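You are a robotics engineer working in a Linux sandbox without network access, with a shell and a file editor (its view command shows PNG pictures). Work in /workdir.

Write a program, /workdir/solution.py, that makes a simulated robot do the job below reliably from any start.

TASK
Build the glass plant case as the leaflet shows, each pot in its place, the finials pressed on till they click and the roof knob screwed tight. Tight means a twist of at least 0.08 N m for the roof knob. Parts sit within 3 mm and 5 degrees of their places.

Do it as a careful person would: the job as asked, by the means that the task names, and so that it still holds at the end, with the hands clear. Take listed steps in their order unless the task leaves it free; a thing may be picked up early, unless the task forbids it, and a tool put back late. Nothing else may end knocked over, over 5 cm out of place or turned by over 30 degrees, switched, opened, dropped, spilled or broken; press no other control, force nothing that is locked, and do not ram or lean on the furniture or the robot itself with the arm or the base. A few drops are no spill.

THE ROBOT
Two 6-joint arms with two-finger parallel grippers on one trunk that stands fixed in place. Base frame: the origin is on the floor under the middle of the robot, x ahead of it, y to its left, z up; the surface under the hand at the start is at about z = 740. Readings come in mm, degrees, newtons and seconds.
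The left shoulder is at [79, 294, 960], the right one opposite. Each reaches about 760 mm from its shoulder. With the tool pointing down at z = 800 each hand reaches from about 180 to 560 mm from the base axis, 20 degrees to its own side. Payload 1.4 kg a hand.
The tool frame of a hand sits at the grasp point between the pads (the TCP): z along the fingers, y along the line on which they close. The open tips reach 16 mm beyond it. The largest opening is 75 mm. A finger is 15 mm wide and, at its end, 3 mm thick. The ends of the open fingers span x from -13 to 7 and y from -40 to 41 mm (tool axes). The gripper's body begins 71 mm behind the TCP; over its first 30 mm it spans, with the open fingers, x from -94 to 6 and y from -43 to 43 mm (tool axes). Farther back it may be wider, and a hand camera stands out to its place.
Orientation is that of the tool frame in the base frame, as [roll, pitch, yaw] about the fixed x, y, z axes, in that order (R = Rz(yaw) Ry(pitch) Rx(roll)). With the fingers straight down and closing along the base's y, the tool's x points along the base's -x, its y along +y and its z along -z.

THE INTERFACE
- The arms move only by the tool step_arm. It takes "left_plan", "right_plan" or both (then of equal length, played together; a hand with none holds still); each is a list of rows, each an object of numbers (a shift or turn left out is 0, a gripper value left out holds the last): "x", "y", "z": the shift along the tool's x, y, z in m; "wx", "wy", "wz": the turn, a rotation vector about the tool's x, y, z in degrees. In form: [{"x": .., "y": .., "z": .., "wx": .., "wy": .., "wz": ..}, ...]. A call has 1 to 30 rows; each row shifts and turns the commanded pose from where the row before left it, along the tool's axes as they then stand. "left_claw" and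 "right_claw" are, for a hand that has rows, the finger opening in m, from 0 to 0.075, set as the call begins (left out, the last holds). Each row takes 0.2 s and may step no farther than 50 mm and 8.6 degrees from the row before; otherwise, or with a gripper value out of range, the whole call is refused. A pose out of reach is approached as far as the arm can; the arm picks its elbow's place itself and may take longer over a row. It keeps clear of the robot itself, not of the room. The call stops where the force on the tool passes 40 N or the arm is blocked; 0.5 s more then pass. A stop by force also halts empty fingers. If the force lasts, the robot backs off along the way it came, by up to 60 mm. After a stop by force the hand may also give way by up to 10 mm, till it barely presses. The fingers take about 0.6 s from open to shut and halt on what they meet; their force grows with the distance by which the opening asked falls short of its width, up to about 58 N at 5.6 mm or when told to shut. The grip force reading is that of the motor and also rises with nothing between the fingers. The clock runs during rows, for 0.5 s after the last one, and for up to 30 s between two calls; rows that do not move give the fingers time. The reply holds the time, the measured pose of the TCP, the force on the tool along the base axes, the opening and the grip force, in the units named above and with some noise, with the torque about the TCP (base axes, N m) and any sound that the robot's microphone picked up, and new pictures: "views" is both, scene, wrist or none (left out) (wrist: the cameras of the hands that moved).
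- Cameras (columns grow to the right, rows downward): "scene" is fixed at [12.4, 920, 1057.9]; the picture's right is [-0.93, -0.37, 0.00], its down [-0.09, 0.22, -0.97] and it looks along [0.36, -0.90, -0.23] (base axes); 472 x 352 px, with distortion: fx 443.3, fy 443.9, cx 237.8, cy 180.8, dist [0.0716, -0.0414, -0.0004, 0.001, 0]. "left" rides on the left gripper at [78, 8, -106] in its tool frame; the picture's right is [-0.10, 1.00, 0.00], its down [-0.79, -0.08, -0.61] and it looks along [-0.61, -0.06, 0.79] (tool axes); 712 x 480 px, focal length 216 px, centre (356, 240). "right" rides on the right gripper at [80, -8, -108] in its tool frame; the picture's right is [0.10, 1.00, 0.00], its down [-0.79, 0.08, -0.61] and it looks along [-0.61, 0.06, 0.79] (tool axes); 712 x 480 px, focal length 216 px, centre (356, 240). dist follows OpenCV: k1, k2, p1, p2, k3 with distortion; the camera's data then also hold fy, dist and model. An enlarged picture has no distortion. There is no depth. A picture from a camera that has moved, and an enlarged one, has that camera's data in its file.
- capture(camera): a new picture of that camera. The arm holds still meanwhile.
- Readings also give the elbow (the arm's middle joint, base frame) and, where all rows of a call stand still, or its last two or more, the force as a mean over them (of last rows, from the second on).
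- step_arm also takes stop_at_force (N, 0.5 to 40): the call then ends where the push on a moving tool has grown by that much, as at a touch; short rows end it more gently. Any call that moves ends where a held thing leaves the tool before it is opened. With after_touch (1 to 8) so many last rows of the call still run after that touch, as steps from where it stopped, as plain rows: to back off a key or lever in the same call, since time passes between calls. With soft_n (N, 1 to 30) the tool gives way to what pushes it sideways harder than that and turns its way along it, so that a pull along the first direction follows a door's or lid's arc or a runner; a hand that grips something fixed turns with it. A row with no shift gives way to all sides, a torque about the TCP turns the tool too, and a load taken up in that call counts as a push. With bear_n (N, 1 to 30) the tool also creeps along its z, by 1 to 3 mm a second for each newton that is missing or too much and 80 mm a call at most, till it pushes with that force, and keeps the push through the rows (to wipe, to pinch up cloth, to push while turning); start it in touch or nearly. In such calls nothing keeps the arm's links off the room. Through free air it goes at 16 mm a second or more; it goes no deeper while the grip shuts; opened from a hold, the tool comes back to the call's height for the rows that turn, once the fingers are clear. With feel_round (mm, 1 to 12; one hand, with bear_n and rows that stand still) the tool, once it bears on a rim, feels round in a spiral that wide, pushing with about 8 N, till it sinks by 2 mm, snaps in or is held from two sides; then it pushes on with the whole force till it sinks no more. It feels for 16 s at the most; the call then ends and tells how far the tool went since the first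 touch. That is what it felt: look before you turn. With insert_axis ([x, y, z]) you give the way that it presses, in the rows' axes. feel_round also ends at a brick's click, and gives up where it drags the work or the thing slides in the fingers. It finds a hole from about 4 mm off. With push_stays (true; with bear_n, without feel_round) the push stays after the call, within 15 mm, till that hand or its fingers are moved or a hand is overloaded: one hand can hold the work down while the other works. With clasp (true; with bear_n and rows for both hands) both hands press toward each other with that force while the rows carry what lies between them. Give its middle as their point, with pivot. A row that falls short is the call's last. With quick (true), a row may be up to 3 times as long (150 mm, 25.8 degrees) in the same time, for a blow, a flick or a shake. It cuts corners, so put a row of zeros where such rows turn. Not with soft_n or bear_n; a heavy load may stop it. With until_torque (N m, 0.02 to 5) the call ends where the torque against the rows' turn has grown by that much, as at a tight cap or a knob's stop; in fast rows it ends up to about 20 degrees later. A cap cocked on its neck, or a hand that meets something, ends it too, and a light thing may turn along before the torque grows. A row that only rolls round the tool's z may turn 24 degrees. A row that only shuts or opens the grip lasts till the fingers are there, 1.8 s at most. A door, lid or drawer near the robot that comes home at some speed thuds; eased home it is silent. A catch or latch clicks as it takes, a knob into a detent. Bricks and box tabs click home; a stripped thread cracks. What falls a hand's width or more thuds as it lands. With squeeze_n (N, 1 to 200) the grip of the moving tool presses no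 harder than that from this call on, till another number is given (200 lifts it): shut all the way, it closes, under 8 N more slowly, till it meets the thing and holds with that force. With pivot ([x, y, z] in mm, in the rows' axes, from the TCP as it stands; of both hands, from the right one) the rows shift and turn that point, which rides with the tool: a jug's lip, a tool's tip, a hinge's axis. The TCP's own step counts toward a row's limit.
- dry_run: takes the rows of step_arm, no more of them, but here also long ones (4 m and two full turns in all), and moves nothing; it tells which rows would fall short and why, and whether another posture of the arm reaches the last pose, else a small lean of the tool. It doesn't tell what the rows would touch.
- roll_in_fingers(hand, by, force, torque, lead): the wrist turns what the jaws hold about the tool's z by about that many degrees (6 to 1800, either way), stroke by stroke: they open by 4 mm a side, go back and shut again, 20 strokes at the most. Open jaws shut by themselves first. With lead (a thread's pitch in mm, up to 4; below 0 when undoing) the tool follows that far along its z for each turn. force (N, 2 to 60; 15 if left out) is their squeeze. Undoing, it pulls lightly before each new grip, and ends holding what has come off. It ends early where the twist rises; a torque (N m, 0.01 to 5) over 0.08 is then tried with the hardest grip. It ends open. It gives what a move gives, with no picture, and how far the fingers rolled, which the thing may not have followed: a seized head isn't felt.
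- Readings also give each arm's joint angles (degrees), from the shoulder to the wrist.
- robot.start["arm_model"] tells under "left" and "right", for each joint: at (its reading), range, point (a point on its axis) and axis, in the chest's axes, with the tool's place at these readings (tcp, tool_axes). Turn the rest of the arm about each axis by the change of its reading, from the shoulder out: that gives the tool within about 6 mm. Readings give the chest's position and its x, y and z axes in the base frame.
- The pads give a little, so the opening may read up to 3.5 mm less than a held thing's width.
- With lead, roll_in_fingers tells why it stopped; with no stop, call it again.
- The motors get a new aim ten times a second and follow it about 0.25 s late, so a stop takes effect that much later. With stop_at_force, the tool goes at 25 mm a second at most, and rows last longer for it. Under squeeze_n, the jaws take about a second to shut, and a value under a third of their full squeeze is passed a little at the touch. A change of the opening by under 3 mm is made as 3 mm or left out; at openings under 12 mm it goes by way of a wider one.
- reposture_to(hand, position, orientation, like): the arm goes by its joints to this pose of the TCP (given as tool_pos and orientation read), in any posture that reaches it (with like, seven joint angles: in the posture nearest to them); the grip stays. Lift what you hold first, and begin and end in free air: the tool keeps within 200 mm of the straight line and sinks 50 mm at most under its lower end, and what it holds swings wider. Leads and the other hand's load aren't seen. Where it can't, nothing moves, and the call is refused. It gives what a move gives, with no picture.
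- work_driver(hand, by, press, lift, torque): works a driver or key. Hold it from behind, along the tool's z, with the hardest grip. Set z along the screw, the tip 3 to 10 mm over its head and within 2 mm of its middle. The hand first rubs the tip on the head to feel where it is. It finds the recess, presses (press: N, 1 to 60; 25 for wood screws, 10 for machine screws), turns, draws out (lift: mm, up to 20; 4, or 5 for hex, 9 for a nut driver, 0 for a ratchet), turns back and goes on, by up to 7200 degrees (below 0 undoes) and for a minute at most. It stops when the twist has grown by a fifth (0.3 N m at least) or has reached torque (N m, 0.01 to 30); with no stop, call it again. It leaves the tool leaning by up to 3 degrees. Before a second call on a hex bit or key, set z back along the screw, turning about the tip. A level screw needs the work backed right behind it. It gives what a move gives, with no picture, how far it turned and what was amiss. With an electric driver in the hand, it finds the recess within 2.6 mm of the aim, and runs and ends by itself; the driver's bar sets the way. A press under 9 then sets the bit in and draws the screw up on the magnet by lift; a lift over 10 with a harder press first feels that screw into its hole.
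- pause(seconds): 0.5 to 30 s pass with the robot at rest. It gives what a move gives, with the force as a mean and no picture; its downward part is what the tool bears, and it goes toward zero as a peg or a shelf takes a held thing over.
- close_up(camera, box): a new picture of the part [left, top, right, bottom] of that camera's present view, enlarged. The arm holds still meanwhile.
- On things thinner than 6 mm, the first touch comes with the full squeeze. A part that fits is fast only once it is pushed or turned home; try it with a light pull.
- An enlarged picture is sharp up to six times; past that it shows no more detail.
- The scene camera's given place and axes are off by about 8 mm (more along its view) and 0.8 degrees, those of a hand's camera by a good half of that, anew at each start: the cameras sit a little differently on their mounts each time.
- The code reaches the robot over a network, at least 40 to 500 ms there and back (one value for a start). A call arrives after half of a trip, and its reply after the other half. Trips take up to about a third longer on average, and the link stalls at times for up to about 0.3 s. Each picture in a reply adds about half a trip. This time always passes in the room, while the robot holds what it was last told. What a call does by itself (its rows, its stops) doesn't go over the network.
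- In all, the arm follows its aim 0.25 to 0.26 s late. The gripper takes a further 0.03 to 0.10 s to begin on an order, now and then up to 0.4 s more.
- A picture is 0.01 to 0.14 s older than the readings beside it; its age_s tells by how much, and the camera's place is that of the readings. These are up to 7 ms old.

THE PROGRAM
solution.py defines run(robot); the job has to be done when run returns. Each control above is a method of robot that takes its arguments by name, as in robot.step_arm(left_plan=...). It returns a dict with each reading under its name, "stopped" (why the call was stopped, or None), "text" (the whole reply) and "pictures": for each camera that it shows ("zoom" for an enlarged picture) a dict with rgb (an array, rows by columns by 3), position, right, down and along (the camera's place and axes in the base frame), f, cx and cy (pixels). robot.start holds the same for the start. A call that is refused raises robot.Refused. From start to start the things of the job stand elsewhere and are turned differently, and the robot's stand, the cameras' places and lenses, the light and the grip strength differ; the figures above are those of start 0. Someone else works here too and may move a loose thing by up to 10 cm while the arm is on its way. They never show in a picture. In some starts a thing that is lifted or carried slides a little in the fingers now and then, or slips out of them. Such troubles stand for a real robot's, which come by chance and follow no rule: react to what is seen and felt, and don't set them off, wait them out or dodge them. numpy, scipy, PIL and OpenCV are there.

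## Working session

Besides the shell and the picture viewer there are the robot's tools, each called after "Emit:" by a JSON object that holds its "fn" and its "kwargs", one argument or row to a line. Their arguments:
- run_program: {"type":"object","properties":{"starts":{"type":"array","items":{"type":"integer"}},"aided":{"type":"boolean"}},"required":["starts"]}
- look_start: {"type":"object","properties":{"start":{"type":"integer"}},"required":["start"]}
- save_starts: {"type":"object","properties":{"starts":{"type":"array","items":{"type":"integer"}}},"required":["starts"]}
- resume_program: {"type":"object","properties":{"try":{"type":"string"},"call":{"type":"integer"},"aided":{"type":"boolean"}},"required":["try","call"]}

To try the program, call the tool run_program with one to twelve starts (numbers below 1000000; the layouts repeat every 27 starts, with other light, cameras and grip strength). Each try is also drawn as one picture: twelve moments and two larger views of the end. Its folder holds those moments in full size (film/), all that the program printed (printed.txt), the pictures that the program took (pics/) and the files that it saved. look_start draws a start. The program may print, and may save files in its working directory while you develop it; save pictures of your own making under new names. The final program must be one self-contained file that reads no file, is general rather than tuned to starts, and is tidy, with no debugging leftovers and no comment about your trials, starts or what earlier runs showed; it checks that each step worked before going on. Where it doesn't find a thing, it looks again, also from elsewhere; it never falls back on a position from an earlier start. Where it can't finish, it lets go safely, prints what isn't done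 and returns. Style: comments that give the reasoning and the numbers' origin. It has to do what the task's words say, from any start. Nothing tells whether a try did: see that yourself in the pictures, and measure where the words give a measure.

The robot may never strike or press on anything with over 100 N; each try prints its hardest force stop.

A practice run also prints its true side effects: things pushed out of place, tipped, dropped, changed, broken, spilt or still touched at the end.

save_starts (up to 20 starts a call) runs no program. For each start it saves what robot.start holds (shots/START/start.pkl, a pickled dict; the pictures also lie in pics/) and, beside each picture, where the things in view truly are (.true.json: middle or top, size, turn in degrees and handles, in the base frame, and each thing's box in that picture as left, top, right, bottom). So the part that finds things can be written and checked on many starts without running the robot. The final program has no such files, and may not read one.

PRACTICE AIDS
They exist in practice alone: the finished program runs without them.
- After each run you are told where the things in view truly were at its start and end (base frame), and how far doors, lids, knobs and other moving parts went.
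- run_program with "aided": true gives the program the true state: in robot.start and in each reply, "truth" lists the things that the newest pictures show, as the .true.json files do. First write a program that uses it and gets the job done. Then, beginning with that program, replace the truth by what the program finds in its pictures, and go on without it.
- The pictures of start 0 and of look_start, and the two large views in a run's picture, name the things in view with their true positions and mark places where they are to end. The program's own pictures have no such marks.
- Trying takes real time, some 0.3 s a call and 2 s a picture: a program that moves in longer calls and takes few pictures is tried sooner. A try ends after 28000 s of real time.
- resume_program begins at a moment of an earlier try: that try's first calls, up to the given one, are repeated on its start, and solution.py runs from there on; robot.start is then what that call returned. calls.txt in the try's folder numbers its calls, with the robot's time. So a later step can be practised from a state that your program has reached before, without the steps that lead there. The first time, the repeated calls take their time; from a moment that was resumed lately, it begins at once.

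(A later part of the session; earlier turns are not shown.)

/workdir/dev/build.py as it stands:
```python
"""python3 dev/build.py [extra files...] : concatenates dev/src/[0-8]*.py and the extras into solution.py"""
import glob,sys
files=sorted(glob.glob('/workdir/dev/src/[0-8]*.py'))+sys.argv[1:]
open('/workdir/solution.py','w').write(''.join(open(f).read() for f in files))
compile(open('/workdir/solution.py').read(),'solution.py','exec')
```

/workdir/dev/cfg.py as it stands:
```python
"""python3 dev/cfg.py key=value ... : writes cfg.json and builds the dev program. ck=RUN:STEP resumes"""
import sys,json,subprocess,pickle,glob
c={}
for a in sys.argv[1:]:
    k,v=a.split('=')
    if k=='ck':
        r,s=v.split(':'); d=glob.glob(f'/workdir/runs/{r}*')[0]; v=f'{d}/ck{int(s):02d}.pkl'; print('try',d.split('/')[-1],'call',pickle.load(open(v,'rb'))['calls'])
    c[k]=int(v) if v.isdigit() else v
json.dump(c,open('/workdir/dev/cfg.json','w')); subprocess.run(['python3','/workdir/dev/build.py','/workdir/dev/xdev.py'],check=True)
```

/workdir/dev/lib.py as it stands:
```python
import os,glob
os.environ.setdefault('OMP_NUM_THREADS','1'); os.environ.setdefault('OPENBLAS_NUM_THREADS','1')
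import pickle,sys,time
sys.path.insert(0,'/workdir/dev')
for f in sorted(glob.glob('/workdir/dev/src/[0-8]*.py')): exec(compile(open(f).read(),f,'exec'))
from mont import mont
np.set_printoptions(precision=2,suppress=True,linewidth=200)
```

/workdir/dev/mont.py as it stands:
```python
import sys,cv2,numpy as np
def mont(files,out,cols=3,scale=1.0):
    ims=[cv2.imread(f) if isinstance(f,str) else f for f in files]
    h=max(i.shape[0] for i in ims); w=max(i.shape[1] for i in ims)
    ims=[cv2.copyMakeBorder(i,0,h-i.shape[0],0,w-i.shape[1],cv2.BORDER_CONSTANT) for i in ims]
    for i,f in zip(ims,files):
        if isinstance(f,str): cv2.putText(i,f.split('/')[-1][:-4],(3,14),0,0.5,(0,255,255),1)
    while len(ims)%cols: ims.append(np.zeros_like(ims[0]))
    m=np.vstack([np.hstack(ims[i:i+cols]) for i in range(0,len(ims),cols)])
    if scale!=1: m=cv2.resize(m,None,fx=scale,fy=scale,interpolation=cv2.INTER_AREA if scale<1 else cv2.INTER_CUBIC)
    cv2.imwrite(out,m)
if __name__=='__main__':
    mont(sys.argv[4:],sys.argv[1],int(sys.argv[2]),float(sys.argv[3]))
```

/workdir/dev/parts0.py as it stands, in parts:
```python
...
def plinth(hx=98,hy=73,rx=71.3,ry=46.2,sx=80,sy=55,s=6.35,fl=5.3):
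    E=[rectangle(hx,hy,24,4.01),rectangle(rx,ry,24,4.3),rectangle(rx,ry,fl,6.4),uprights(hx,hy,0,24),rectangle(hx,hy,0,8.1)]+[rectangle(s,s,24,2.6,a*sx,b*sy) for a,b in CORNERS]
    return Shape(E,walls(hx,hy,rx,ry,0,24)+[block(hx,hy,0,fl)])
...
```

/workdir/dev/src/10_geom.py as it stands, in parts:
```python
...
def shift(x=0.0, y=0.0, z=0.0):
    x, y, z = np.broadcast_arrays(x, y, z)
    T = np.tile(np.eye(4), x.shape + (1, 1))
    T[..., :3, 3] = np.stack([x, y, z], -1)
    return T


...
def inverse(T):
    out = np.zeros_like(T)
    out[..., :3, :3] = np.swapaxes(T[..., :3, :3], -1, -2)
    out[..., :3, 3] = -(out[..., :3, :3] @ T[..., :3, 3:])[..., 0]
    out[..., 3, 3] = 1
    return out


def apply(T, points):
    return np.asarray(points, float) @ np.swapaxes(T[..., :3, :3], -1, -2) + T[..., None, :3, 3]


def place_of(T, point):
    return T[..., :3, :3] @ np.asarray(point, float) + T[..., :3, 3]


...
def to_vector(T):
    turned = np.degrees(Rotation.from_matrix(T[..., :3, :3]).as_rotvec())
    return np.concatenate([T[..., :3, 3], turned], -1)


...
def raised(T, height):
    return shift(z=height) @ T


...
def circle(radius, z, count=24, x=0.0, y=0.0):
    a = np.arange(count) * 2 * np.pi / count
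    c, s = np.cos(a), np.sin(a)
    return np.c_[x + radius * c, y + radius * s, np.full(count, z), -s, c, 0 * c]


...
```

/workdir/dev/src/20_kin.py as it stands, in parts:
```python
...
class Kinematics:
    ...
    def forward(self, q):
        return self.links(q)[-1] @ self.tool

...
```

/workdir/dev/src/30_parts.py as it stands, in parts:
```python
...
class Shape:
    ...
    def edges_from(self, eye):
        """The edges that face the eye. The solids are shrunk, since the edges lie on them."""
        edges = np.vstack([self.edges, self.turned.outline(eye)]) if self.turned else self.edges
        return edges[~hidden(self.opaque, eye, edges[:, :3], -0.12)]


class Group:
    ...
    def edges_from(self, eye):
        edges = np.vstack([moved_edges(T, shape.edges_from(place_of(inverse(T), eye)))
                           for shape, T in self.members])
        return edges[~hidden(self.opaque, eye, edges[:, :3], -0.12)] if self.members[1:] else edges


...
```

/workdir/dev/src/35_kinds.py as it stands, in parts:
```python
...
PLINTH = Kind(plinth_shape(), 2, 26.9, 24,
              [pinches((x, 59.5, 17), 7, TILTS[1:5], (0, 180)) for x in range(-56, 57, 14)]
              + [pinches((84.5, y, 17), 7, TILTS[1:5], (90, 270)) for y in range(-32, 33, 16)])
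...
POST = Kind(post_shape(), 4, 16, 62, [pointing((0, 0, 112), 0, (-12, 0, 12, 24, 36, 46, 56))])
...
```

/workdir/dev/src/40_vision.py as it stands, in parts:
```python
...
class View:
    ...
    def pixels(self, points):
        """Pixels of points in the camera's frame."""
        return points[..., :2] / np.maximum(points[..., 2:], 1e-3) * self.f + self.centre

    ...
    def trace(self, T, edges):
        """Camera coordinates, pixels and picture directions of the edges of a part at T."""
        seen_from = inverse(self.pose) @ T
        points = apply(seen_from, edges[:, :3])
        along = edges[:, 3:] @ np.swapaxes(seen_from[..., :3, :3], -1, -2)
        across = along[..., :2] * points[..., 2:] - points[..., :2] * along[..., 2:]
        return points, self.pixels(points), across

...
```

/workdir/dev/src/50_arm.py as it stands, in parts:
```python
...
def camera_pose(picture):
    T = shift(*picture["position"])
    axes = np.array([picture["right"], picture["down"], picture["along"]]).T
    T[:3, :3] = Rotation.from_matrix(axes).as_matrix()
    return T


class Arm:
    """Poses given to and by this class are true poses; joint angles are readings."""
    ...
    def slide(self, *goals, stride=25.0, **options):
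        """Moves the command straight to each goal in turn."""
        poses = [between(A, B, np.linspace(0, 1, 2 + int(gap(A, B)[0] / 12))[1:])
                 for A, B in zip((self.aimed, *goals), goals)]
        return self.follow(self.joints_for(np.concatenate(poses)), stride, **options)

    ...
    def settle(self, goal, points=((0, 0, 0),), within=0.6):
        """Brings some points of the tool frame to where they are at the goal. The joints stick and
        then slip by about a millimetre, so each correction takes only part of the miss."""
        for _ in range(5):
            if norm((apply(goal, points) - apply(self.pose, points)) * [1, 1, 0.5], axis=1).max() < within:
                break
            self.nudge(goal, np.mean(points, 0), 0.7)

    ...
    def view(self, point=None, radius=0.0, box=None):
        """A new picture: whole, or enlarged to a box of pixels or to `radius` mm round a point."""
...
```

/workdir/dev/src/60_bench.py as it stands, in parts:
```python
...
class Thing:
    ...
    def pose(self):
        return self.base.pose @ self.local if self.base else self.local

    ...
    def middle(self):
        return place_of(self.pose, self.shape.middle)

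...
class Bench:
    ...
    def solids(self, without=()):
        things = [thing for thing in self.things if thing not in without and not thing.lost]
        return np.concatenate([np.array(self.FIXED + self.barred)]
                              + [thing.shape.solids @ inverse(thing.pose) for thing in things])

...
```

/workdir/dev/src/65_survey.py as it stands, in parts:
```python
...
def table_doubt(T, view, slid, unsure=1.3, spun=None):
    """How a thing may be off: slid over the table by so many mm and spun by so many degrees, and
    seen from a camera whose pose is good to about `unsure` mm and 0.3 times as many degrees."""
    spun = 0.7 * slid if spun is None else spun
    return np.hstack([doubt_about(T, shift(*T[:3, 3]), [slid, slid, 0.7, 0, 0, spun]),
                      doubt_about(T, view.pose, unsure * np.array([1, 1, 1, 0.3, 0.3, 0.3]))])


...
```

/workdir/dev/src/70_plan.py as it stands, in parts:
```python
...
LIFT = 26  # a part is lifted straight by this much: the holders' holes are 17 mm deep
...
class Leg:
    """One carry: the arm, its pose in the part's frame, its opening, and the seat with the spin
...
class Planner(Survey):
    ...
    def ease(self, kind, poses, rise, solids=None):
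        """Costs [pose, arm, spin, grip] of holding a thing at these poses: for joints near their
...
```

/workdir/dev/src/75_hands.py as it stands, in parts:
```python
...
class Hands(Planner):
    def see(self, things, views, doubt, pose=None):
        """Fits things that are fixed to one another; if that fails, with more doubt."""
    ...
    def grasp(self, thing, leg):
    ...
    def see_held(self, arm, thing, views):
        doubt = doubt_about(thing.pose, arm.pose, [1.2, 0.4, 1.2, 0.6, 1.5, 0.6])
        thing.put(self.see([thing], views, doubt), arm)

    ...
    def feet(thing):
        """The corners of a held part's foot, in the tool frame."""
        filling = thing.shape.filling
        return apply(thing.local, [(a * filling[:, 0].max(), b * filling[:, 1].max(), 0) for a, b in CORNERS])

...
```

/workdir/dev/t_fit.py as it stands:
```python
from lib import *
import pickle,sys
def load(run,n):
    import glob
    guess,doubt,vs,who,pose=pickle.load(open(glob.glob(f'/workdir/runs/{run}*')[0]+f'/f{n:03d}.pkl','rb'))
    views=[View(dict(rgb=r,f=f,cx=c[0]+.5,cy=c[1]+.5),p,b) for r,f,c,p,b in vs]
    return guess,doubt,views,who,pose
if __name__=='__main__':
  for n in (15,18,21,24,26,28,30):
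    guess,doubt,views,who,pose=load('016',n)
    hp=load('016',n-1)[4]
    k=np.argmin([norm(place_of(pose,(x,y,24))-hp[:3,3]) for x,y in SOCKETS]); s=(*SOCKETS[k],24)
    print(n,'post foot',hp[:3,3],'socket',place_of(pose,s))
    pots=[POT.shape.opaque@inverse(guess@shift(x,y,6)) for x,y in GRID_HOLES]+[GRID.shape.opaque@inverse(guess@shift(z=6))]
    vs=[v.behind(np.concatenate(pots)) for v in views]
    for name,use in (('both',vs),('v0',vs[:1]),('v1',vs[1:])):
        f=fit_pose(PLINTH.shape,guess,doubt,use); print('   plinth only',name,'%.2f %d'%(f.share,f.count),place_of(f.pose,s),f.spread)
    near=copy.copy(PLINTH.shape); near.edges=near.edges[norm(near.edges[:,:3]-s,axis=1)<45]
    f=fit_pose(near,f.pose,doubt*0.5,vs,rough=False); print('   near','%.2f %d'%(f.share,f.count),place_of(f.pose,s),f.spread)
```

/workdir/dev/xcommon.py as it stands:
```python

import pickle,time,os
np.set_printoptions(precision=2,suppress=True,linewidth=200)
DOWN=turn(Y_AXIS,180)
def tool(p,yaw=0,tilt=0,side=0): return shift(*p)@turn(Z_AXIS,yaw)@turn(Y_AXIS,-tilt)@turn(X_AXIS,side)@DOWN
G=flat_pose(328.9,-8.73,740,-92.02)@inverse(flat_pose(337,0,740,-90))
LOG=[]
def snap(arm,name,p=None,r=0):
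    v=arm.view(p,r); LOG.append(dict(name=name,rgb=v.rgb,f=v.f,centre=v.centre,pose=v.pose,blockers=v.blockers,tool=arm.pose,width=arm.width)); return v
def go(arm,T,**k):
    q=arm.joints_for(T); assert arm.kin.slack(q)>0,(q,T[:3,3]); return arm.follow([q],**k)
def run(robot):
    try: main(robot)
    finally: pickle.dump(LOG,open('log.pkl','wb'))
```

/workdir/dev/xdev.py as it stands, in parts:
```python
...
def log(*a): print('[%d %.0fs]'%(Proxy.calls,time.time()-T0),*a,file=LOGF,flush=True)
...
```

```bash
cd /workdir; for d in runs/017* runs/018*; do echo $d; head -1 $d/trace.txt; stat -c %y $d/trace.txt; done; cut -c1-900 runs/017*/trace.txt | grep -v ' mv '
```

```text
runs/017_start0
[0 367s] begin 20:06:29
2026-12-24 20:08:56.323765111 +0000
runs/018_start15
[0 0s] begin 20:10:16
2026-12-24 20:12:36.387773154 +0000
[0 367s] begin 20:06:29
[347 367s] STEP 11 the panes
[347 367s] 
[349 369s]    fit#1 post sh 0.88 n 205 su 1.5 d [ 1.63  0.01  1.6   0.2   0.42 -1.17] sd [0.31 0.11 0.71 0.06 0.19 0.38]
[353 374s] ['stopped', 'text', 'clock', 'left_tool_pos', 'left_orientation', 'left_ft_force', 'left_ft_torque', 'left_width', 'left_gripper_force', 'left_joint angles', 'left_elbow', 'right_tool_pos', 'right_orientation', 'right_ft_force', 'right_ft_torque', 'right_width', 'right_gripper_force', 'right_joint angles', 'right_elbow', "right joints allow a turn about the tool's z of", 'chest position', 'chest axes', 'pictures']
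[353 374s] clock: 671.4
left_tool_pos: [219.5, 500.5, 1010.2]
left_orientation: [-177.8, -2.6, -129.3]
left_ft_force: [-0.5, -0.3, 0.1]
left_ft_torque: [0.0, 0.0, 0.02]
left_width: 45.4
left_gripper_force: 0.1
left_joint angles: [-52.6, 8.8, 0.0, 88.7, 85.2, 87.9, -1.9]
left_elbow: [96.9, 348.1, 1221.1]
right_tool_pos: [278.2, 10.0, 887.5]
right_orientation: [178.0, 12.4, -90.7]
right_ft_force: [0.0, 0.7, -1.6]
right_ft_torque: [0.0, 0.0, -0.02]
right_width: 15.5
right_gripper_force: 57.9
right_joint angles: [54.8, 25.4, 0.0, 93.5, 51.9, 81.3, -34.1]
right_elbow: [137.1, -190.9, 1197.9]
right joints allow a turn about the tool's z of: [160.0, -80.0]
chest position: [-0.0, -0.1, 959.9]
chest axes: [[1.0, 0.0, 0.0], [0.0, 1.0, 0.0], [0.0, 0.0, 1.0]]
[356 378s]    fit#2 post(held) sh 0.86 n 341 su 2.3 d [-1.8  -1.67 -1.02 -0.03  1.   -0.03] sd [0.22 0.06 0.32 0.04 0.17 0.26]
[356 378s]    fit#3 plinth sh 0.75 n 1321 su 1.3 d [-0.16  2.03 -0.49  0.1   0.2   0.34] sd [0.06 0.07 0.1  0.06 0.05 0.03]
[361 387s] cycle 0.7 0 [-2.7  -0.56 -0.82] 0.3719076669208874 dq [ 0.22 -0.06  0.27 -0.04  0.01  0.5 ]
[362 392s] cycle 0.7 1 [-2.11 -0.66 -1.02] 0.40215045624792667 dq [ 0.24  0.04  0.17 -0.01  0.15  0.52]
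[363 394s] cycle 0.7 2 [-3.59  1.02 -2.03] 0.4174627198422934 dq [ 0.28 -0.06  0.57 -0.53 -0.23  0.58]
[364 397s] cycle 0.7 3 [ 1.48 -0.73  0.71] 0.20071829962225027 dq [ 0.16  0.05  0.23 -0.19 -0.09  0.37]
[365 400s] cycle 0.7 4 [ 0.71 -0.85  1.1 ] 0.20472032811901905 dq [-0.13  0.05 -0.02  0.19 -0.33  0.09]
[366 404s] cycle 0.7 5 [-1.3  -0.03 -1.61] 0.11172750482110994 dq [-0.05  0.03  0.38 -0.18 -0.42  0.18]
[367 408s] cycle 0.7 6 [ 0.45 -0.15  2.02] 0.4723497540843118 dq [ 0.22 -0.09  0.09  0.22  0.07  0.27]
[368 412s] cycle 0 0 [-1.21 -0.92 -0.9 ] 0.12097210413500482 dq [ 0.03 -0.09  0.35 -0.15 -0.04  0.04]
[369 416s] cycle 0 1 [-0.9  -0.51  0.3 ] 0.1210362807013406 dq [ 0.03 -0.07  0.03  0.15 -0.04  0.03]
[370 419s] cycle 0 2 [-2.11 -0.79 -0.  ] 0.16052802125238833 dq [ 0.16 -0.24  0.36 -0.01 -0.04  0.06]
[371 422s] cycle 0 3 [ 0.91 -0.05 -0.61] 0.154143674822458 dq [ 0.01  0.05  0.07  0.1  -0.1   0.01]
[372 424s] cycle 0 4 [-0.31  1.39 -0.12] 0.09277108208825612 dq [ 0.14  0.22 -0.16  0.13 -0.11  0.07]
[373 427s] cycle 0 5 [-0.71 -1.22 -0.09] 0.15254433202936793 dq [ 0.09  0.07  0.08  0.15 -0.16  0.11]
[374 429s] cycle 0 6 [-0.34 -1.01 -0.07] 0.2023153309588969 dq [ 0.18 -0.21  0.52 -0.07  0.04  0.14]
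[376 433s] off [ 1.28 -0.83 -0.28] 0.23345841788244345
[377 436s] height 16.537922978125835
[378 466s] clock: 731.1
left_tool_pos: [219.5, 500.5, 1010.2]
left_orientation: [-177.8, -2.6, -129.3]
left_ft_force: [-0.8, 0.5, -0.6]
left_mean force: [-0.02, 0.04, 0.0]
left_ft_torque: [0.0, 0.0, 0.03]
left_width: 45.4
left_gripper_force: 0.0
left_joint angles: [-52.6, 8.8, 0.0, 88.7, 85.2, 87.8, -1.9]
left_elbow: [96.9, 348.1, 1221.1]
right_tool_pos: [277.0, 11.3, 876.3]
right_orientation: [179.6, 13.0, -89.1]
right_ft_force: [1.0, 0.7, 11.5]
right_mean force: [-0.7, -0.67, 9.04]
right_ft_torque: [0.0, 0.05, 0.01]
right_width: 15.5
right_gripper_force: 58.1
right_joint angles: [55.5, 25.0, 0.0, 96.9, 47.8, 82.2, -34.8]
right_elbow: [133.9, -192.2, 1198.8]
right joints allow a turn about the tool's z of: [160.0, -80.0]
the right tool went since the first touch: [0.1, -0.3, 0.0]
chest position: [-0.1, -0.1, 959.9]
chest axes: [[1.0, 0.0, 0.0001], [0.0, 1.0, 0.0], [-0.0001, 0.0, 1.0]]
[378 466s] height 17.074824872633712 [ 1.34 -0.42 -2.93] 0.6318749100153177 clock 731.1
[379 468s] lag after [ 0.82 -0.7  -3.93]
[381 470s]    fit#4 post(held) sh 0.77 n 310 su 1.6 d [ 1.31 -0.39  0.69  0.21 -0.65 -0.45] sd [0.2  0.08 0.34 0.05 0.17 0.3 ]
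[383 473s] off [ 0.93 -3.53 -4.15] 0.6519555726035586
[385 479s] height -0.12538915270340567
[386 507s] clock: 757.2
left_tool_pos: [219.5, 500.5, 1010.2]
left_orientation: [-177.8, -2.6, -129.3]
left_ft_force: [-0.4, 0.5, -0.6]
left_mean force: [0.05, 0.03, 0.03]
left_ft_torque: [0.03, 0.01, -0.02]
left_width: 45.4
left_gripper_force: 0.0
left_joint angles: [-52.6, 8.8, 0.0, 88.7, 85.2, 87.8, -1.9]
left_elbow: [96.9, 348.1, 1221.1]
right_tool_pos: [276.9, 10.4, 859.6]
right_orientation: [178.5, 11.8, -88.9]
right_ft_force: [0.1, -0.1, 9.2]
right_mean force: [-0.38, -0.57, 9.22]
right_ft_torque: [0.01, 0.0, -0.03]
right_width: 15.5
right_gripper_force: 58.0
right_joint angles: [55.3, 27.4, 0.0, 97.2, 46.6, 81.9, -35.3]
right_elbow: [140.9, -182.9, 1194.1]
right joints allow a turn about the tool's z of: [160.0, -80.0]
the right tool went since the first touch: [0.1, 0.3, 0.0]
chest position: [-0.1, -0.1, 959.9]
chest axes: [[1.0, 0.0, 0.0001], [0.0, 1.0, 0.0], [-0.0001, 0.0, 1.0]]
[386 507s] height 0.9695941500650633 [  0.55  -4.33 -19.04] 0.5380541292640115 clock 757.2
[387 510s] lag after [-0.4  -0.81 -6.33]
[389 513s]    fit#5 post(held) sh 0.73 n 288 su 1.8 d [-0.38  0.17 -0.86 -0.43  0.08  0.7 ] sd [0.21 0.09 0.34 0.05 0.18 0.34]
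```

```bash
cd /workdir/dev && cat > t_fit2.py <<'E'
from t_fit import *
def zoom(view,items,point,half,k):
    c=view.pixels(apply(inverse(view.pose),[point]))[0]; x0,y0=(c-half).astype(int); x0=max(x0,0); y0=max(y0,0)
    img=np.ascontiguousarray(cv2.resize(view.rgb[y0:y0+2*half,x0:x0+2*half,::-1],None,fx=k,fy=k,interpolation=cv2.INTER_CUBIC))
    for shape,T,col in items:
        E=shape.edges_from(place_of(inverse(T),view.eye)); px=view.trace(T,E)[1]
        for u,v in (px-(x0,y0)+.5)*k-.5: cv2.circle(img,(int(round(u)),int(round(v))),1,col,-1)
    return cv2.copyMakeBorder(img,0,2*half*k-img.shape[0],0,2*half*k-img.shape[1],0)
if __name__=='__main__':
    g,d,views,who,hp=load('016',23); pp=load('016',24)[4]
    v=views[0]; print(v.f,v.centre,v.eye,hp)
    it=[(POST.shape,hp,(255,0,255)),(PLINTH.shape,pp,(0,255,255))]
    cv2.imwrite('/tmp/z.png',np.hstack([zoom(v,it,place_of(hp,(0,0,10)),45,7),zoom(v,it,place_of(hp,(0,0,130)),63,5)]))
E
python3 t_fit2.py
```

```text
377.3 [346.  324.6] [291.39 -76.58 973.6 ] [[ -0.     1.    -0.   283.38]
 [ -1.    -0.     0.01  13.31]
 [  0.01   0.     1.   776.25]
 [  0.     0.     0.     1.  ]]
```

View /tmp/z.png

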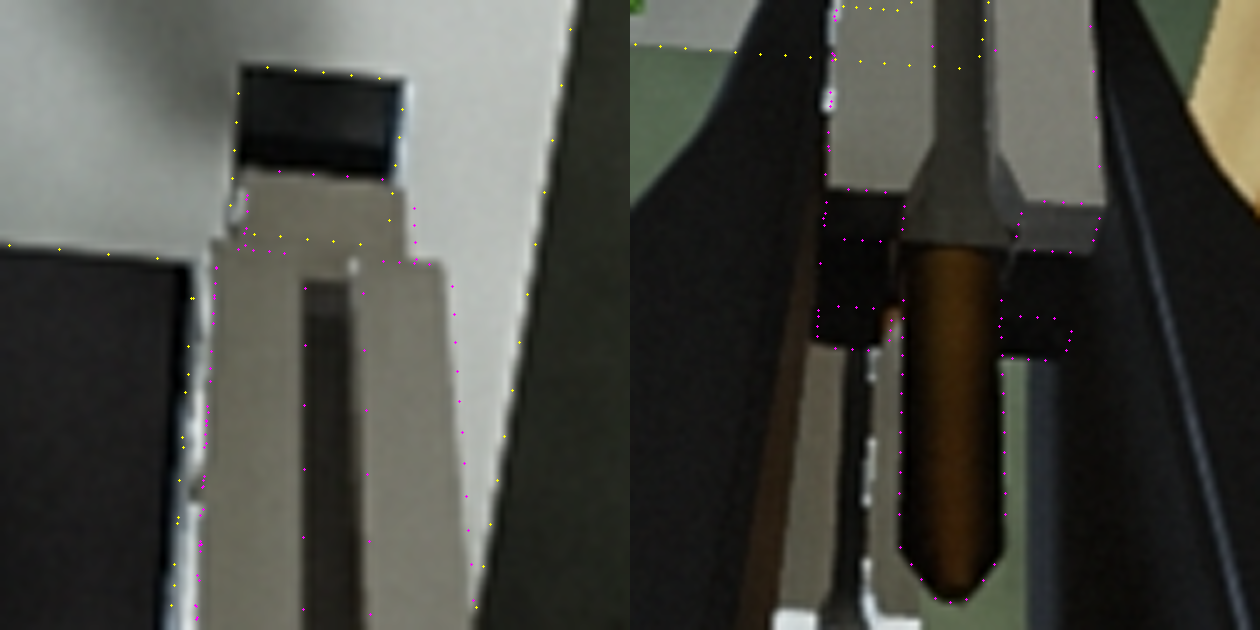

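```bash
cd /workdir && cat > dev/e1.py <<'E'
arm=job.arms[1]
thing=min(job.posts,key=lambda p:norm(p.middle[:2]-(283,10)))
seat=min(job.sockets,key=lambda s:norm(s.pose[:3,3]-thing.pose[:3,3]))
here=job.ease(POST,thing.pose,LIFT,job.solids([thing]))[0][1]
k,g=np.unravel_index(here.argmin(),here.shape)
leg=Leg(arm,POST.spins[k]@POST.grips[g],30,seat,inverse(seat.pose)@thing.pose)
def both(tag):
    views=[arm.view(thing.middle,95),arm.view(thing.pose[:3,3],35)]
    job.see_held(arm,thing,views)
    P=job.see([job.plinth],views[:1],table_doubt(job.plinth.pose,views[0],1.0))
    S=P@seat.local; d=shift(*S[:3,3]); 
    log(tag,'socket',S[:3,3],'foot-socket',to_vector(inverse(d)@thing.pose@inverse(S@leg.spin)@d),'local',to_vector(inverse(thing.local)),'tcp',arm.pose[:3,3])
    return S@leg.spin
thing.local, thing.base = job.grasp(thing, leg), leg.arm
both('gripped')
for h in (8,6,8,8):
    arm.slide(raised(arm.aimed,h),stride=8); goal=both('up')
for off in ((0,0),(0,-2),(0,1.5),(0,-3.5)):
    tool=shift(*off,0)@raised(goal,19)@inverse(thing.local)
    arm.slide(tool); arm.settle(tool,job.feet(thing),0.5); both('before %s'%(off,))
    arm.slide(raised(arm.aimed,-7),stride=5); goal=both('after')
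    arm.slide(raised(goal,22)@inverse(thing.local),stride=8)
E
python3 dev/cfg.py ck=016:11 moves=1 keep=1 extra=/workdir/dev/e1.py
```

```text
try 016_start0 call 347
```

Emit:
{"fn": "resume_program", "kwargs": {
  "try": "016_start0",
  "call": 347
}}

```text
start 0: the program ran to its end; ended at 736 s after 63 calls; force stops 0; side effects: case post3 is still touched; picture: runs/019_start0/film.png
truly, at the start (base frame, mm): case plinth middle [496.0, 80.0, 752.0], turned 24.0 degrees; pot grid middle [286.0, 249.0, 758.0], turned -98.0 degrees; orange thumb pot middle [206.0, 394.0, 773.0], turned 180.0 degrees; blue thumb pot middle [338.0, 504.0, 773.0], turned 42.0 degrees; yellow thumb pot middle [442.0, 477.0, 773.0], turned -97.0 degrees; white thumb pot middle [279.0, 395.0, 773.0], turned 50.0 degrees; corner post middle [348.0, -360.0, 819.0], turned -93.0 degrees; corner post middle [394.0, -363.0, 819.0], turned -93.0 degrees; corner post middle [440.0, -365.0, 819.0], turned -93.0 degrees; corner post middle [485.0, -368.0, 819.0], turned -93.0 degrees; short pane middle [379.0, 348.0, 799.0], turned -95.0 degrees; short pane middle [415.0, 345.0, 799.0], turned -95.0 degrees; long pane middle [451.0, 342.0, 799.0], turned -95.0 degrees; long pane middle [486.0, 338.0, 799.0], turned -95.0 degrees; top frame middle [348.0, -180.0, 745.0], turned -87.0 degrees; glazed roof middle [576.0, -248.0, 775.0], turned 85.0 degrees
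truly, at the end (base frame, mm): case plinth middle [357.0, 66.0, 752.0], turned 0.0 degrees; pot grid middle [356.0, 66.0, 764.0], turned -180.0 degrees; orange thumb pot middle [319.0, 87.0, 779.0], turned 44.0 degrees; blue thumb pot middle [393.0, 88.0, 779.0], turned 119.0 degrees; yellow thumb pot middle [321.0, 43.0, 779.0], turned 27.0 degrees; white thumb pot middle [393.0, 43.0, 779.0], turned -81.0 degrees; corner post middle [437.0, 121.0, 821.0], turned 0.0 degrees; corner post middle [437.0, 11.0, 821.0], turned -90.0 degrees; corner post middle [277.0, 122.0, 821.0], turned 0.0 degrees; corner post middle [276.0, 14.0, 839.0], turned 1.0 degrees; short pane middle [379.0, 348.0, 799.0], turned -95.0 degrees; short pane middle [415.0, 345.0, 799.0], turned -95.0 degrees; long pane middle [451.0, 342.0, 799.0], turned -95.0 degrees; long pane middle [486.0, 338.0, 799.0], turned -95.0 degrees; top frame middle [348.0, -180.0, 745.0], turned -87.0 degrees; glazed roof middle [576.0, -248.0, 775.0], turned 85.0 degrees
reached step 11 calls 410 real 120 cpu 4
```

```bash
cd /workdir; cut -c1-220 runs/019*/trace.txt | grep -v ' mv '
```

```text
[0 4s] begin 20:14:39
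[347 4s] STEP 11 the panes
[349 6s]    fit#1 post sh 0.89 n 206 su 2.3 d [ 1.34  2.94  2.23  1.52  0.44 -1.49] sd [0.34 0.11 0.73 0.07 0.2  0.38]
[354 14s]    fit#2 post(held) sh 0.88 n 247 su 2.9 d [-1.59 -4.88 -1.6  -1.33  0.88  0.04] sd [0.12 0.04 0.28 0.04 0.15 0.18]
[354 14s]    fit#3 plinth sh 0.98 n 177 su 1.4 d [-0.18  2.34 -0.68  0.06  0.01  0.22] sd [0.13 0.19 0.28 0.13 0.19 0.1 ]
[354 14s] gripped socket [282.89  12.43 746.28] foot-socket [ 0.09 -0.69  2.25  0.11  1.3  -1.63] local [  -2.02   -0.23  112.07 -177.99   -0.11   20.65] tcp [285.38  13.4  860.59]
[357 20s]    fit#4 post(held) sh 0.89 n 249 su 0.3 d [ 0.05 -0.1   0.09  0.08 -0.01  0.05] sd [0.12 0.04 0.29 0.04 0.16 0.19]
[357 20s]    fit#5 plinth sh 0.97 n 178 su 1.2 d [ 0.22  2.   -0.59  0.1  -0.03  0.15] sd [0.13 0.19 0.29 0.13 0.2  0.1 ]
[357 20s] up socket [283.21  12.18 746.27] foot-socket [ 0.2  -0.96  9.74  0.15  1.32 -1.56] local [  -2.28   -0.28  111.98 -178.     -0.03   20.52] tcp [285.76  12.99 867.98]
[360 25s]    fit#6 post(held) sh 0.86 n 248 su 0.2 d [ 0.08 -0.03  0.09  0.04 -0.05 -0.02] sd [0.12 0.04 0.29 0.04 0.16 0.19]
[360 25s]    fit#7 plinth sh 0.97 n 186 su 1.4 d [ 0.34  2.56 -0.45  0.12 -0.06  0.17] sd [0.13 0.18 0.28 0.13 0.19 0.09]
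[360 25s] up socket [283.35  12.71 746.36] foot-socket [ 0.32 -0.77 15.75  0.07  1.36 -1.58] local [  -2.39   -0.26  111.89 -178.06   -0.05   20.45] tcp [286.05  13.93 873.98]
[363 31s]    fit#8 post(held) sh 0.88 n 265 su 0.3 d [ 0.07 -0.06  0.2   0.04 -0.02 -0.08] sd [0.12 0.04 0.29 0.03 0.14 0.21]
[363 31s]    fit#9 plinth sh 0.97 n 198 su 1.4 d [-0.11  2.63 -0.43  0.14 -0.04  0.23] sd [0.14 0.17 0.28 0.13 0.19 0.09]
[363 31s] up socket [282.96  12.7  746.38] foot-socket [ 0.2  -1.   23.77  0.06  1.36 -1.7 ] local [  -2.52   -0.3   111.69 -178.09   -0.17   20.4 ] tcp [285.54  13.8  881.82]
[366 36s]    fit#10 post(held) sh 0.79 n 235 su 0.8 d [-0.06  0.14 -0.42 -0.19 -0.01  0.3 ] sd [0.12 0.03 0.29 0.04 0.15 0.19]
[366 36s]    fit#11 plinth sh 0.99 n 224 su 1.2 d [ 0.64  1.99 -0.39  0.1  -0.    0.14] sd [0.13 0.17 0.28 0.12 0.18 0.08]
[366 36s] up socket [283.64  12.18 746.51] foot-socket [-0.87 -2.07 31.65 -0.13  1.33 -1.42] local [  -2.     -0.2   112.12 -178.04    0.29   20.7 ] tcp [285.25  12.15 890.26]
[370 42s]    fit#12 post(held) sh 0.84 n 251 su 0.6 d [ 0.08  0.07 -0.31 -0.14 -0.1   0.15] sd [0.11 0.03 0.28 0.04 0.16 0.18]
[370 42s]    fit#13 plinth sh 0.98 n 205 su 1.2 d [ 1.41  1.25 -0.72  0.05 -0.04  0.06] sd [0.13 0.18 0.28 0.13 0.18 0.08]
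[370 42s] before (0, 0) socket [284.32  11.55 746.17] foot-socket [-0.46  2.59 19.25 -0.19 -0.03  0.01] local [  -1.65   -0.08  112.43 -178.09    0.55   20.93] tcp [283.66  16.06 877.85]
[373 47s]    fit#14 post(held) sh 0.82 n 235 su 0.1 d [ 0.02 -0.02 -0.05 -0.04 -0.01 -0.02] sd [0.11 0.03 0.28 0.04 0.16 0.18]
[373 47s]    fit#15 plinth sh 0.98 n 194 su 1.7 d [ 0.07  0.87 -2.46 -0.09  0.11  0.13] sd [0.13 0.17 0.28 0.13 0.18 0.08]
[373 47s] after socket [283.06  11.1  744.79] foot-socket [-0.09  2.71 18.48 -0.2  -0.12  0.01] local [  -1.58   -0.08  112.49 -178.09    0.52   21.  ] tcp [282.9   15.97 875.75]
[382 68s]    fit#16 post(held) sh 0.87 n 249 su 0.2 d [ 0.1   0.03 -0.07 -0.08 -0.06  0.06] sd [0.11 0.03 0.28 0.04 0.16 0.18]
[382 68s]    fit#17 plinth sh 0.96 n 198 su 1.4 d [ 1.62  0.22 -1.64 -0.14 -0.04  0.05] sd [0.13 0.18 0.29 0.13 0.18 0.09]
[382 68s] before (0, -2) socket [284.52  10.56 745.42] foot-socket [-0.44  2.02 18.41  0.14  0.16  0.13] local [  -1.4    -0.06  112.56 -178.13    0.63   21.12] tcp [284.27  13.99 876.39]
[385 74s]    fit#18 post(held) sh 0.85 n 245 su 0.1 d [ 0.03  0.04 -0.01  0.04 -0.03  0.05] sd [0.11 0.03 0.28 0.04 0.16 0.18]
[385 74s]    fit#19 plinth sh 0.97 n 196 su 2.0 d [ 1.43 -0.79 -3.08 -0.27  0.13  0.01] sd [0.13 0.18 0.29 0.13 0.18 0.09]
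[385 74s] after socket [284.32   9.63 744.36] foot-socket [-0.37  2.23 18.15  0.36 -0.08  0.16] local [  -1.44   -0.03  112.56 -178.17    0.72   21.06] tcp [284.04  13.14 875.08]
[394 95s]    fit#20 post(held) sh 0.91 n 260 su 0.7 d [ 0.14 -0.21  0.45  0.19 -0.03 -0.15] sd [0.11 0.03 0.28 0.04 0.16 0.18]
[394 95s]    fit#21 plinth sh 0.98 n 198 su 1.2 d [ 1.19  1.63 -0.7   0.14 -0.05  0.01] sd [0.13 0.17 0.28 0.13 0.18 0.09]
[394 95s] before (0, 1.5) socket [284.05  12.   746.1 ] foot-socket [ 1.35  0.35 18.6  -0.31  0.15 -0.38] local [  -2.03   -0.13  112.11 -178.24    0.48   20.76] tcp [285.52  14.73 876.8 ]
[397 99s]    fit#22 post(held) sh 0.82 n 231 su 0.1 d [ 0.01 -0.02  0.02 -0.03  0.   -0.05] sd [0.12 0.04 0.29 0.04 0.17 0.22]
[397 99s]    fit#23 plinth sh 0.98 n 183 su 1.3 d [ 1.18  1.66 -0.82  0.1  -0.02  0.  ] sd [0.13 0.18 0.28 0.13 0.19 0.09]
[397 99s] after socket [284.04  12.04 746.06] foot-socket [ 0.4  -0.71 12.06 -0.42  0.29 -0.47] local [  -1.99   -0.15  112.09 -178.24    0.41   20.81] tcp [284.87  13.97 870.19]
[406 110s]    fit#24 post(held) sh 0.90 n 268 su 0.3 d [ 0.14 -0.04 -0.03 -0.04 -0.11 -0.  ] sd [0.12 0.04 0.3  0.04 0.16 0.18]
[406 110s]    fit#25 plinth sh 0.98 n 195 su 1.4 d [ 0.3   2.17 -0.89  0.06 -0.05  0.18] sd [0.13 0.17 0.28 0.13 0.19 0.09]
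[406 110s] before (0, -3.5) socket [283.33  12.3  745.99] foot-socket [ 2.15 -1.57 20.04 -0.19 -0.23 -0.05] local [  -1.95   -0.08  112.12 -178.34    0.43   20.88] tcp [284.9   12.95 878.14]
[409 117s]    fit#26 post(held) sh 0.74 n 210 su 1.4 d [ 0.19 -0.07  0.15  0.08 -0.05 -0.81] sd [0.14 0.04 0.34 0.04 0.18 0.2 ]
[409 117s]    fit#27 plinth sh 0.98 n 183 su 1.3 d [ 0.18  1.88 -0.96  0.01 -0.04  0.18] sd [0.14 0.19 0.29 0.13 0.19 0.09]
[409 117s] after socket [283.21  12.02 745.98] foot-socket [ 0.56 -1.13 13.51 -0.12 -0.01 -0.86] local [  -2.17   -0.2   111.96 -178.49   -0.82   20.78] tcp [283.53  13.29 871.45]
```

```bash
cd /workdir; cut -c1-150 runs/019*/trace.txt | grep -v 'fit#' | sed -e 's/local.*tcp/tcp/' | tail -52; tail -30 runs/019*/calls.txt | cut -c1-150 | head -14
```

```text
[0 4s] begin 20:14:39
[347 4s] STEP 11 the panes
[348 5s]       mv 2 at [281.66  -1.86 918.39] lag [-0.97  0.65 -1.27] rot 0.1 F [0.  1.6 0.2] w 30.2
[350 9s]       mv 6 at [285.09   9.41 859.29] lag [ 0.08 -0.94 -1.92] rot 0.2 F [ 2.4 -0.4  1.5] w 30.2
[351 10s]       mv 2 at [284.59  10.14 859.68] lag [-0.36 -0.86 -2.88] rot 0.2 F [ 0.7  0.5 -1.6] w 30.2
[352 11s]       mv 1 at [284.9   11.14 860.28] lag [-0.05  0.15 -2.28] rot 0.1 F [ 0.6 -2.3 -0.1] w 15.5
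[354 14s] gripped socket [282.89  12.43 746.28] foot-socket [ 0.09 -0.69  2.25  0.11  1.3  -1.63] local [  -2.02   -0.23  112.07 -177.99   -0.11   20.
[355 17s]       mv 4 at [285.08  11.05 867.87] lag [ 0.14  0.07 -2.7 ] rot 0.1 F [ 0.1  0.5 -1.4] w 15.5
[357 20s] up socket [283.21  12.18 746.27] foot-socket [ 0.2  -0.96  9.74  0.15  1.32 -1.56] local [  -2.28   -0.28  111.98 -178.     -0.03   20.52] t
[358 22s]       mv 3 at [285.17  11.44 873.95] lag [ 0.25  0.48 -2.64] rot 0.3 F [-0.8 -0.9 -1.9] w 15.5
[360 25s] up socket [283.35  12.71 746.36] foot-socket [ 0.32 -0.77 15.75  0.07  1.36 -1.58] local [  -2.39   -0.26  111.89 -178.06   -0.05   20.45] t
[361 29s]       mv 4 at [284.95  11.25 881.95] lag [ 0.04  0.32 -2.66] rot 0.4 F [ 0.  -0.6 -0.9] w 15.1
[363 31s] up socket [282.96  12.7  746.38] foot-socket [ 0.2  -1.   23.77  0.06  1.36 -1.7 ] local [  -2.52   -0.3   111.69 -178.09   -0.17   20.4 ] t
[364 33s]       mv 4 at [284.72   9.86 890.27] lag [-0.17 -1.05 -2.36] rot 0.4 F [ 0.4  0.7 -1.4] w 15.1
[366 36s] up socket [283.64  12.18 746.51] foot-socket [-0.87 -2.07 31.65 -0.13  1.33 -1.42] local [  -2.     -0.2   112.12 -178.04    0.29   20.7 ] t
[367 38s]       mv 3 at [281.34  14.16 877.61] lag [-2.11  0.2  -0.05] rot 0.2 F [ 1.1 -0.9  0.1] w 15.1
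[368 39s]       mv 2 at [283.15  13.83 877.72] lag [-1.77  0.    0.03] rot 0.3 F [-0.2 -1.6  0. ] w 15.1
[370 42s] before (0, 0) socket [284.32  11.55 746.17] foot-socket [-0.46  2.59 19.25 -0.19 -0.03  0.01] local [  -1.65   -0.08  112.43 -178.09    0.55
[371 44s]       mv 4 at [282.25  14.02 875.5 ] lag [-2.65  0.21  4.79] rot 0.3 F [ 0.5  0.1 15.3] w 15.1
[373 47s] after socket [283.06  11.1  744.79] foot-socket [-0.09  2.71 18.48 -0.2  -0.12  0.01] local [  -1.58   -0.08  112.49 -178.09    0.52   21.  
[374 49s]       mv 4 at [282.54  13.94 877.72] lag [-0.67  1.1  -1.57] rot 0.3 F [-0.8 -0.6 -1.1] w 15.1
[375 50s]       mv 2 at [282.74  12.41 876.64] lag [-0.47  1.56  0.35] rot 0.3 F [-0.8 -1.1  3.7] w 15.1
[376 53s]       mv 2 at [282.53  12.1  876.56] lag [-1.01  2.36  0.51] rot 0.7 F [0.4 1.5 6.4] w 15.1
[377 56s]       mv 2 at [282.83  11.69 876.47] lag [-1.18  2.83  0.6 ] rot 1.0 F [ 0.1 -0.7  7.4] w 15.1
[378 59s]       mv 2 at [283.54  11.68 876.55] lag [-0.73  3.42  0.79] rot 1.2 F [-1.6 -1.9  4.5] w 15.1
[379 62s]       mv 2 at [284.25  11.67 876.72] lag [0.22 4.01 1.11] rot 1.2 F [-3.1 -0.6  3. ] w 15.1
[380 65s]       mv 2 at [283.34  11.89 876.64] lag [0.03 4.82 1.32] rot 1.4 F [0.8 1.6 7.8] w 15.1
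[382 68s] before (0, -2) socket [284.52  10.56 745.42] foot-socket [-0.44  2.02 18.41  0.14  0.16  0.13] local [  -1.4    -0.06  112.56 -178.13    0.6
[383 71s]       mv 4 at [283.54  10.96 875.05] lag [0.25 3.9  6.72] rot 1.4 F [ 0.   1.  18.8] w 15.1
[385 74s] after socket [284.32   9.63 744.36] foot-socket [-0.37  2.23 18.15  0.36 -0.08  0.16] local [  -1.44   -0.03  112.56 -178.17    0.72   21.06
[386 77s]       mv 4 at [283.54  12.52 878.01] lag [-1.02  0.93 -0.93] rot 0.3 F [-1.  -0.3  0.4] w 15.1
[387 80s]       mv 2 at [283.15  12.71 875.89] lag [-1.41 -0.38 -0.05] rot 0.4 F [-1.  -2.2  1.9] w 15.1
[388 83s]       mv 2 at [283.86  12.18 874.18] lag [-1.69 -1.17 -1.8 ] rot 0.6 F [ 1.2  1.7 -0.3] w 15.1
[389 85s]       mv 2 at [284.76  11.77 874.89] lag [-1.27 -2.21 -2.34] rot 0.8 F [ 0.7  1.1 -0.5] w 15.1
[390 88s]       mv 2 at [283.45  12.3  875.59] lag [-2.42 -2.59 -2.39] rot 1.0 F [ 0.8  0.6 -0.3] w 15.1
[391 90s]       mv 2 at [283.75  12.2  875.69] lag [-2.89 -3.23 -2.55] rot 1.2 F [-0.7 -2.5 -1.1] w 15.1
[392 92s]       mv 2 at [284.85  12.7  877.  ] lag [-2.35 -3.35 -1.43] rot 1.2 F [0.8 0.7 0.9] w 15.1
[394 95s] before (0, 1.5) socket [284.05  12.   746.1 ] foot-socket [ 1.35  0.35 18.6  -0.31  0.15 -0.38] local [  -2.03   -0.13  112.11 -178.24    0.
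[395 97s]       mv 4 at [284.16  11.71 870.2 ] lag [-3.02 -4.32 -1.25] rot 1.3 F [-2.  -1.9  1.1] w 15.1
[397 99s] after socket [284.04  12.04 746.06] foot-socket [ 0.4  -0.71 12.06 -0.42  0.29 -0.47] local [  -1.99   -0.15  112.09 -178.24    0.41   20.81
[398 101s]       mv 4 at [283.85  14.05 879.3 ] lag [-0.02  0.21 -0.86] rot 0.2 F [-0.5 -2.  -2.2] w 15.1
[399 102s]       mv 2 at [282.94  11.3  875.82] lag [-0.93  0.97 -1.35] rot 0.4 F [2.  1.7 0.9] w 15.1
[400 104s]       mv 2 at [283.23  10.38 876.16] lag [-1.29  0.74 -1.95] rot 0.3 F [ 0.6  0.  -0.1] w 15.1
[401 105s]       mv 2 at [283.63   9.67 876.96] lag [-1.33  0.07 -1.86] rot 0.2 F [1.4 1.1 0. ] w 15.1
[402 106s]       mv 2 at [283.93   9.57 876.86] lag [-1.19 -0.49 -2.11] rot 0.3 F [ 0.7  0.9 -2. ] w 15.1
[403 107s]       mv 2 at [284.13  10.58 878.06] lag [-0.94 -0.   -1.13] rot 0.3 F [-0.6 -1.1 -2.3] w 15.1
[404 108s]       mv 2 at [284.03  10.9  878.16] lag [-0.86  0.49 -0.41] rot 0.3 F [-0.9 -2.4 -0.4] w 15.1
[406 110s] before (0, -3.5) socket [283.33  12.3  745.99] foot-socket [ 2.15 -1.57 20.04 -0.19 -0.23 -0.05] local [  -1.95   -0.08  112.12 -178.34    
[407 113s]       mv 4 at [283.05  11.13 871.72] lag [-1.82  0.74  0.14] rot 0.4 F [-0.4  0.1  0.7] w 15.1
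[409 117s] after socket [283.21  12.02 745.98] foot-socket [ 0.56 -1.13 13.51 -0.12 -0.01 -0.86] local [  -2.17   -0.2   111.96 -178.49   -0.82   20.7
[410 120s]       mv 4 at [282.35  14.05 878.67] lag [-0.59 -0.1  -1.28] rot 0.1 F [-0.3 -1.2 -0.6] w 15.1
381 701.3 s close_up
382 702.0 s close_up
383 704.1 s step_arm
384 704.6 s close_up
385 705.2 s close_up
386 707.3 s step_arm
387 708.7 s step_arm
388 710.1 s step_arm
389 711.4 s step_arm
390 712.7 s step_arm
391 714.0 s step_arm
392 715.3 s step_arm
393 715.7 s close_up
394 716.4 s close_up
```

```bash
cd /workdir/dev; ls ../runs/019*/pics | tail -4; cat $(ls ../runs/019*/pics/*.json | tail -1); echo; cat ../start0/pics/000_right.json; echo; cat > /tmp/a.py <<'E'
from lib import *
st=pickle.load(open('/workdir/runs/016_start0/ck11.pkl','rb'))['start']
print({k:v for k,v in st['pictures']['right'].items() if k!='rgb'}); print(st['right_tool_pos'],st['right_orientation'])
def read(r,h):
    T=shift(*r[h+'_tool_pos']); T[:3,:3]=Rotation.from_euler('xyz',r[h+'_orientation'],degrees=True).as_matrix(); return T
class R: start=st
for h in ('left','right'):
    a=Arm(R,h); print(h,to_vector(inverse(read(st,h))@a.kin.forward(a.q)), to_vector(a.model.given_mount))
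for s in range(6):
    st=pickle.load(open(f'/workdir/shots/{s}/start.pkl','rb'))
    print(s,*[to_vector(inverse(read(st,h))@camera_pose(st['pictures'][h])) for h in ('left','right')])
L=pickle.load(open('/workdir/runs/013_start0/log.pkl','rb')); print(type(L),len(L)); x=L[3] if isinstance(L,list) else list(L.items())[3]; print(str(x)[:300], x.keys() if hasattr(x,'keys') else '')
E
PYTHONPATH=. python3 /tmp/a.py
```

```text
457_zoom.json
457_zoom.png
458_zoom.json
458_zoom.png
{"position": [285.4, -90.3, 957.7], "right": [-0.9945, -0.1053, -0.0049], "down": [-0.0697, 0.6222, 0.7798], "along": [-0.079, 0.7758, -0.626], "f": 1296.2, "cx": 314.3, "cy": 859.6, "age_s": 0.026}
{"position": [197.2, -446.0, 1068.7], "right": [-0.0939, 0.9956, -0.0074], "down": [0.7878, 0.0788, 0.6109], "along": [0.6088, 0.0516, -0.7916], "f": 216.1, "cx": 356.0, "cy": 240.0, "age_s": 0.043}Traceback (most recent call last):
  File "/tmp/a.py", line 1, in <module>
    from lib import *
  File "/workdir/dev/lib.py", line 5, in <module>
    for f in sorted(glob.glob('/workdir/dev/src/[0-8]*.py')): exec(compile(open(f).read(),f,'exec'))
                                                              ~~~~^^^^^^^^^^^^^^^^^^^^^^^^^^^^^^^^^^
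  File "/workdir/dev/src/00_head.py", line 7, in <module>
    import cv2
ModuleNotFoundError: No module named 'cv2'
```

```bash
cd /workdir/dev; cp /tmp/a.py t_a.py; python3 t_a.py
```

```text
{'position': array([ 197.2, -446. , 1068.7]), 'right': array([-0.09,  1.  , -0.01]), 'down': array([0.79, 0.08, 0.61]), 'along': array([ 0.61,  0.05, -0.79]), 'f': 216.1, 'cx': 356.0, 'cy': 240.0, 'age_s': 0.043}
[277.7, -440.8, 960.7] [-179.6, -0.1, 179.8]
left [-0.03 -0.01  0.01  0.   -0.   -0.  ] [  77.94    8.03 -105.77  -28.4   -31.45   91.76]
right [ 0.02  0.01 -0.   -0.    0.   -0.  ] [  80.64   -6.25 -107.82  -30.59  -27.79   81.08]
0 [  77.91    8.02 -105.76  -28.4   -31.45   91.76] [  80.67   -6.23 -107.82  -30.59  -27.79   81.08]
1 [  79.49    7.99 -108.15  -28.44  -31.36   91.75] [  80.37   -6.52 -107.71  -30.63  -27.75   81.03]
2 [  79.88    7.48 -108.2   -28.45  -31.31   91.75] [  78.33   -7.37 -107.75  -30.52  -27.7    81.05]
3 [  79.54    7.75 -108.06  -28.48  -31.31   91.79] [  78.45   -6.81 -107.96  -30.6   -27.7    81.13]
4 [  80.13    7.77 -108.05  -28.48  -31.33   91.76] [  81.12   -8.39 -107.75  -30.57  -27.69   81.07]
5 [  79.7     8.28 -107.89  -28.43  -31.37   91.85] [  80.67   -6.88 -107.76  -30.52  -27.7    81.21]
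<class 'list'> 14
{'name': 'l3', 'rgb': array([[[ 89, 100,  78],
        [ 90, 101,  79],
        [ 92, 104,  81],
        ...,
        [ 74,  84,  90],
        [ 72,  83,  90],
        [ 71,  82,  89]],

       [[ 90, 102,  80],
        [ 91, 102,  79],
        [ 92, 104,  82],
        ...,
        [ 74,  83,  89],
 dict_keys(['name', 'rgb', 'f', 'centre', 'q', 'hand', 'width', 'tool', 'pose', 'blockers'])
```

```bash
cd /workdir/dev; grep -n "tool=" -r x*.py | head -5; grep -n "def picture" -A8 xcommon.py base.py x3.py | head -40; head -30 ../runs/014*/calls.txt | tail -22; ls ../runs/014*/pics | head; ls ../runs/00*/ | head -60 | tr '\n' ' '
```

```text
x1.py:9:    v=arm.view(p,r); LOG.append(dict(name=name,rgb=v.rgb,f=v.f,centre=v.centre,pose=v.pose,blockers=v.blockers,tool=arm.pose,width=arm.width)); return v
xcommon.py:9:    v=arm.view(p,r); LOG.append(dict(name=name,rgb=v.rgb,f=v.f,centre=v.centre,pose=v.pose,blockers=v.blockers,tool=arm.pose,width=arm.width)); return v
9 15.0 s close_up
10 21.6 s step_arm
11 22.0 s close_up
12 24.7 s step_arm
13 25.1 s close_up
14 31.8 s step_arm
15 32.2 s close_up
16 38.9 s step_arm
17 39.3 s close_up
18 41.3 s step_arm
19 41.8 s close_up
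20 43.4 s step_arm
21 43.8 s close_up
22 47.6 s step_arm
23 51.7 s step_arm
24 52.2 s close_up
25 58.3 s step_arm
26 58.7 s close_up
27 65.5 s step_arm
28 66.0 s close_up
29 72.5 s step_arm
30 72.9 s close_up
000_left.json
000_left.png
000_right.json
000_right.png
000_scene.json
000_scene.png
002_zoom.json
002_zoom.png
004_zoom.json
004_zoom.png
../runs/003_start6/: calls.txt film film.png pics printed.txt solution.py z_leaf.png z_leaf1.png z_leaf2.png z_leaf3.png z_leaf4.png z_panes.png z_plinth.png z_posts.png  ../runs/004_start4/: pics  ../runs/005_start6/: calls.txt film film.png pics printed.txt solution.py  ../runs/006_start3/: calls.txt film film.png log.pkl pics printed.txt solution.py  ../runs/007_start3/: calls.txt film film.png log.pkl pics printed.txt solution.py  ../runs/007_start30/: calls.txt film film.png log.pkl pics printed.txt solution.py  ../runs/008_start3/: calls.txt film film.png log.pkl pics 
```

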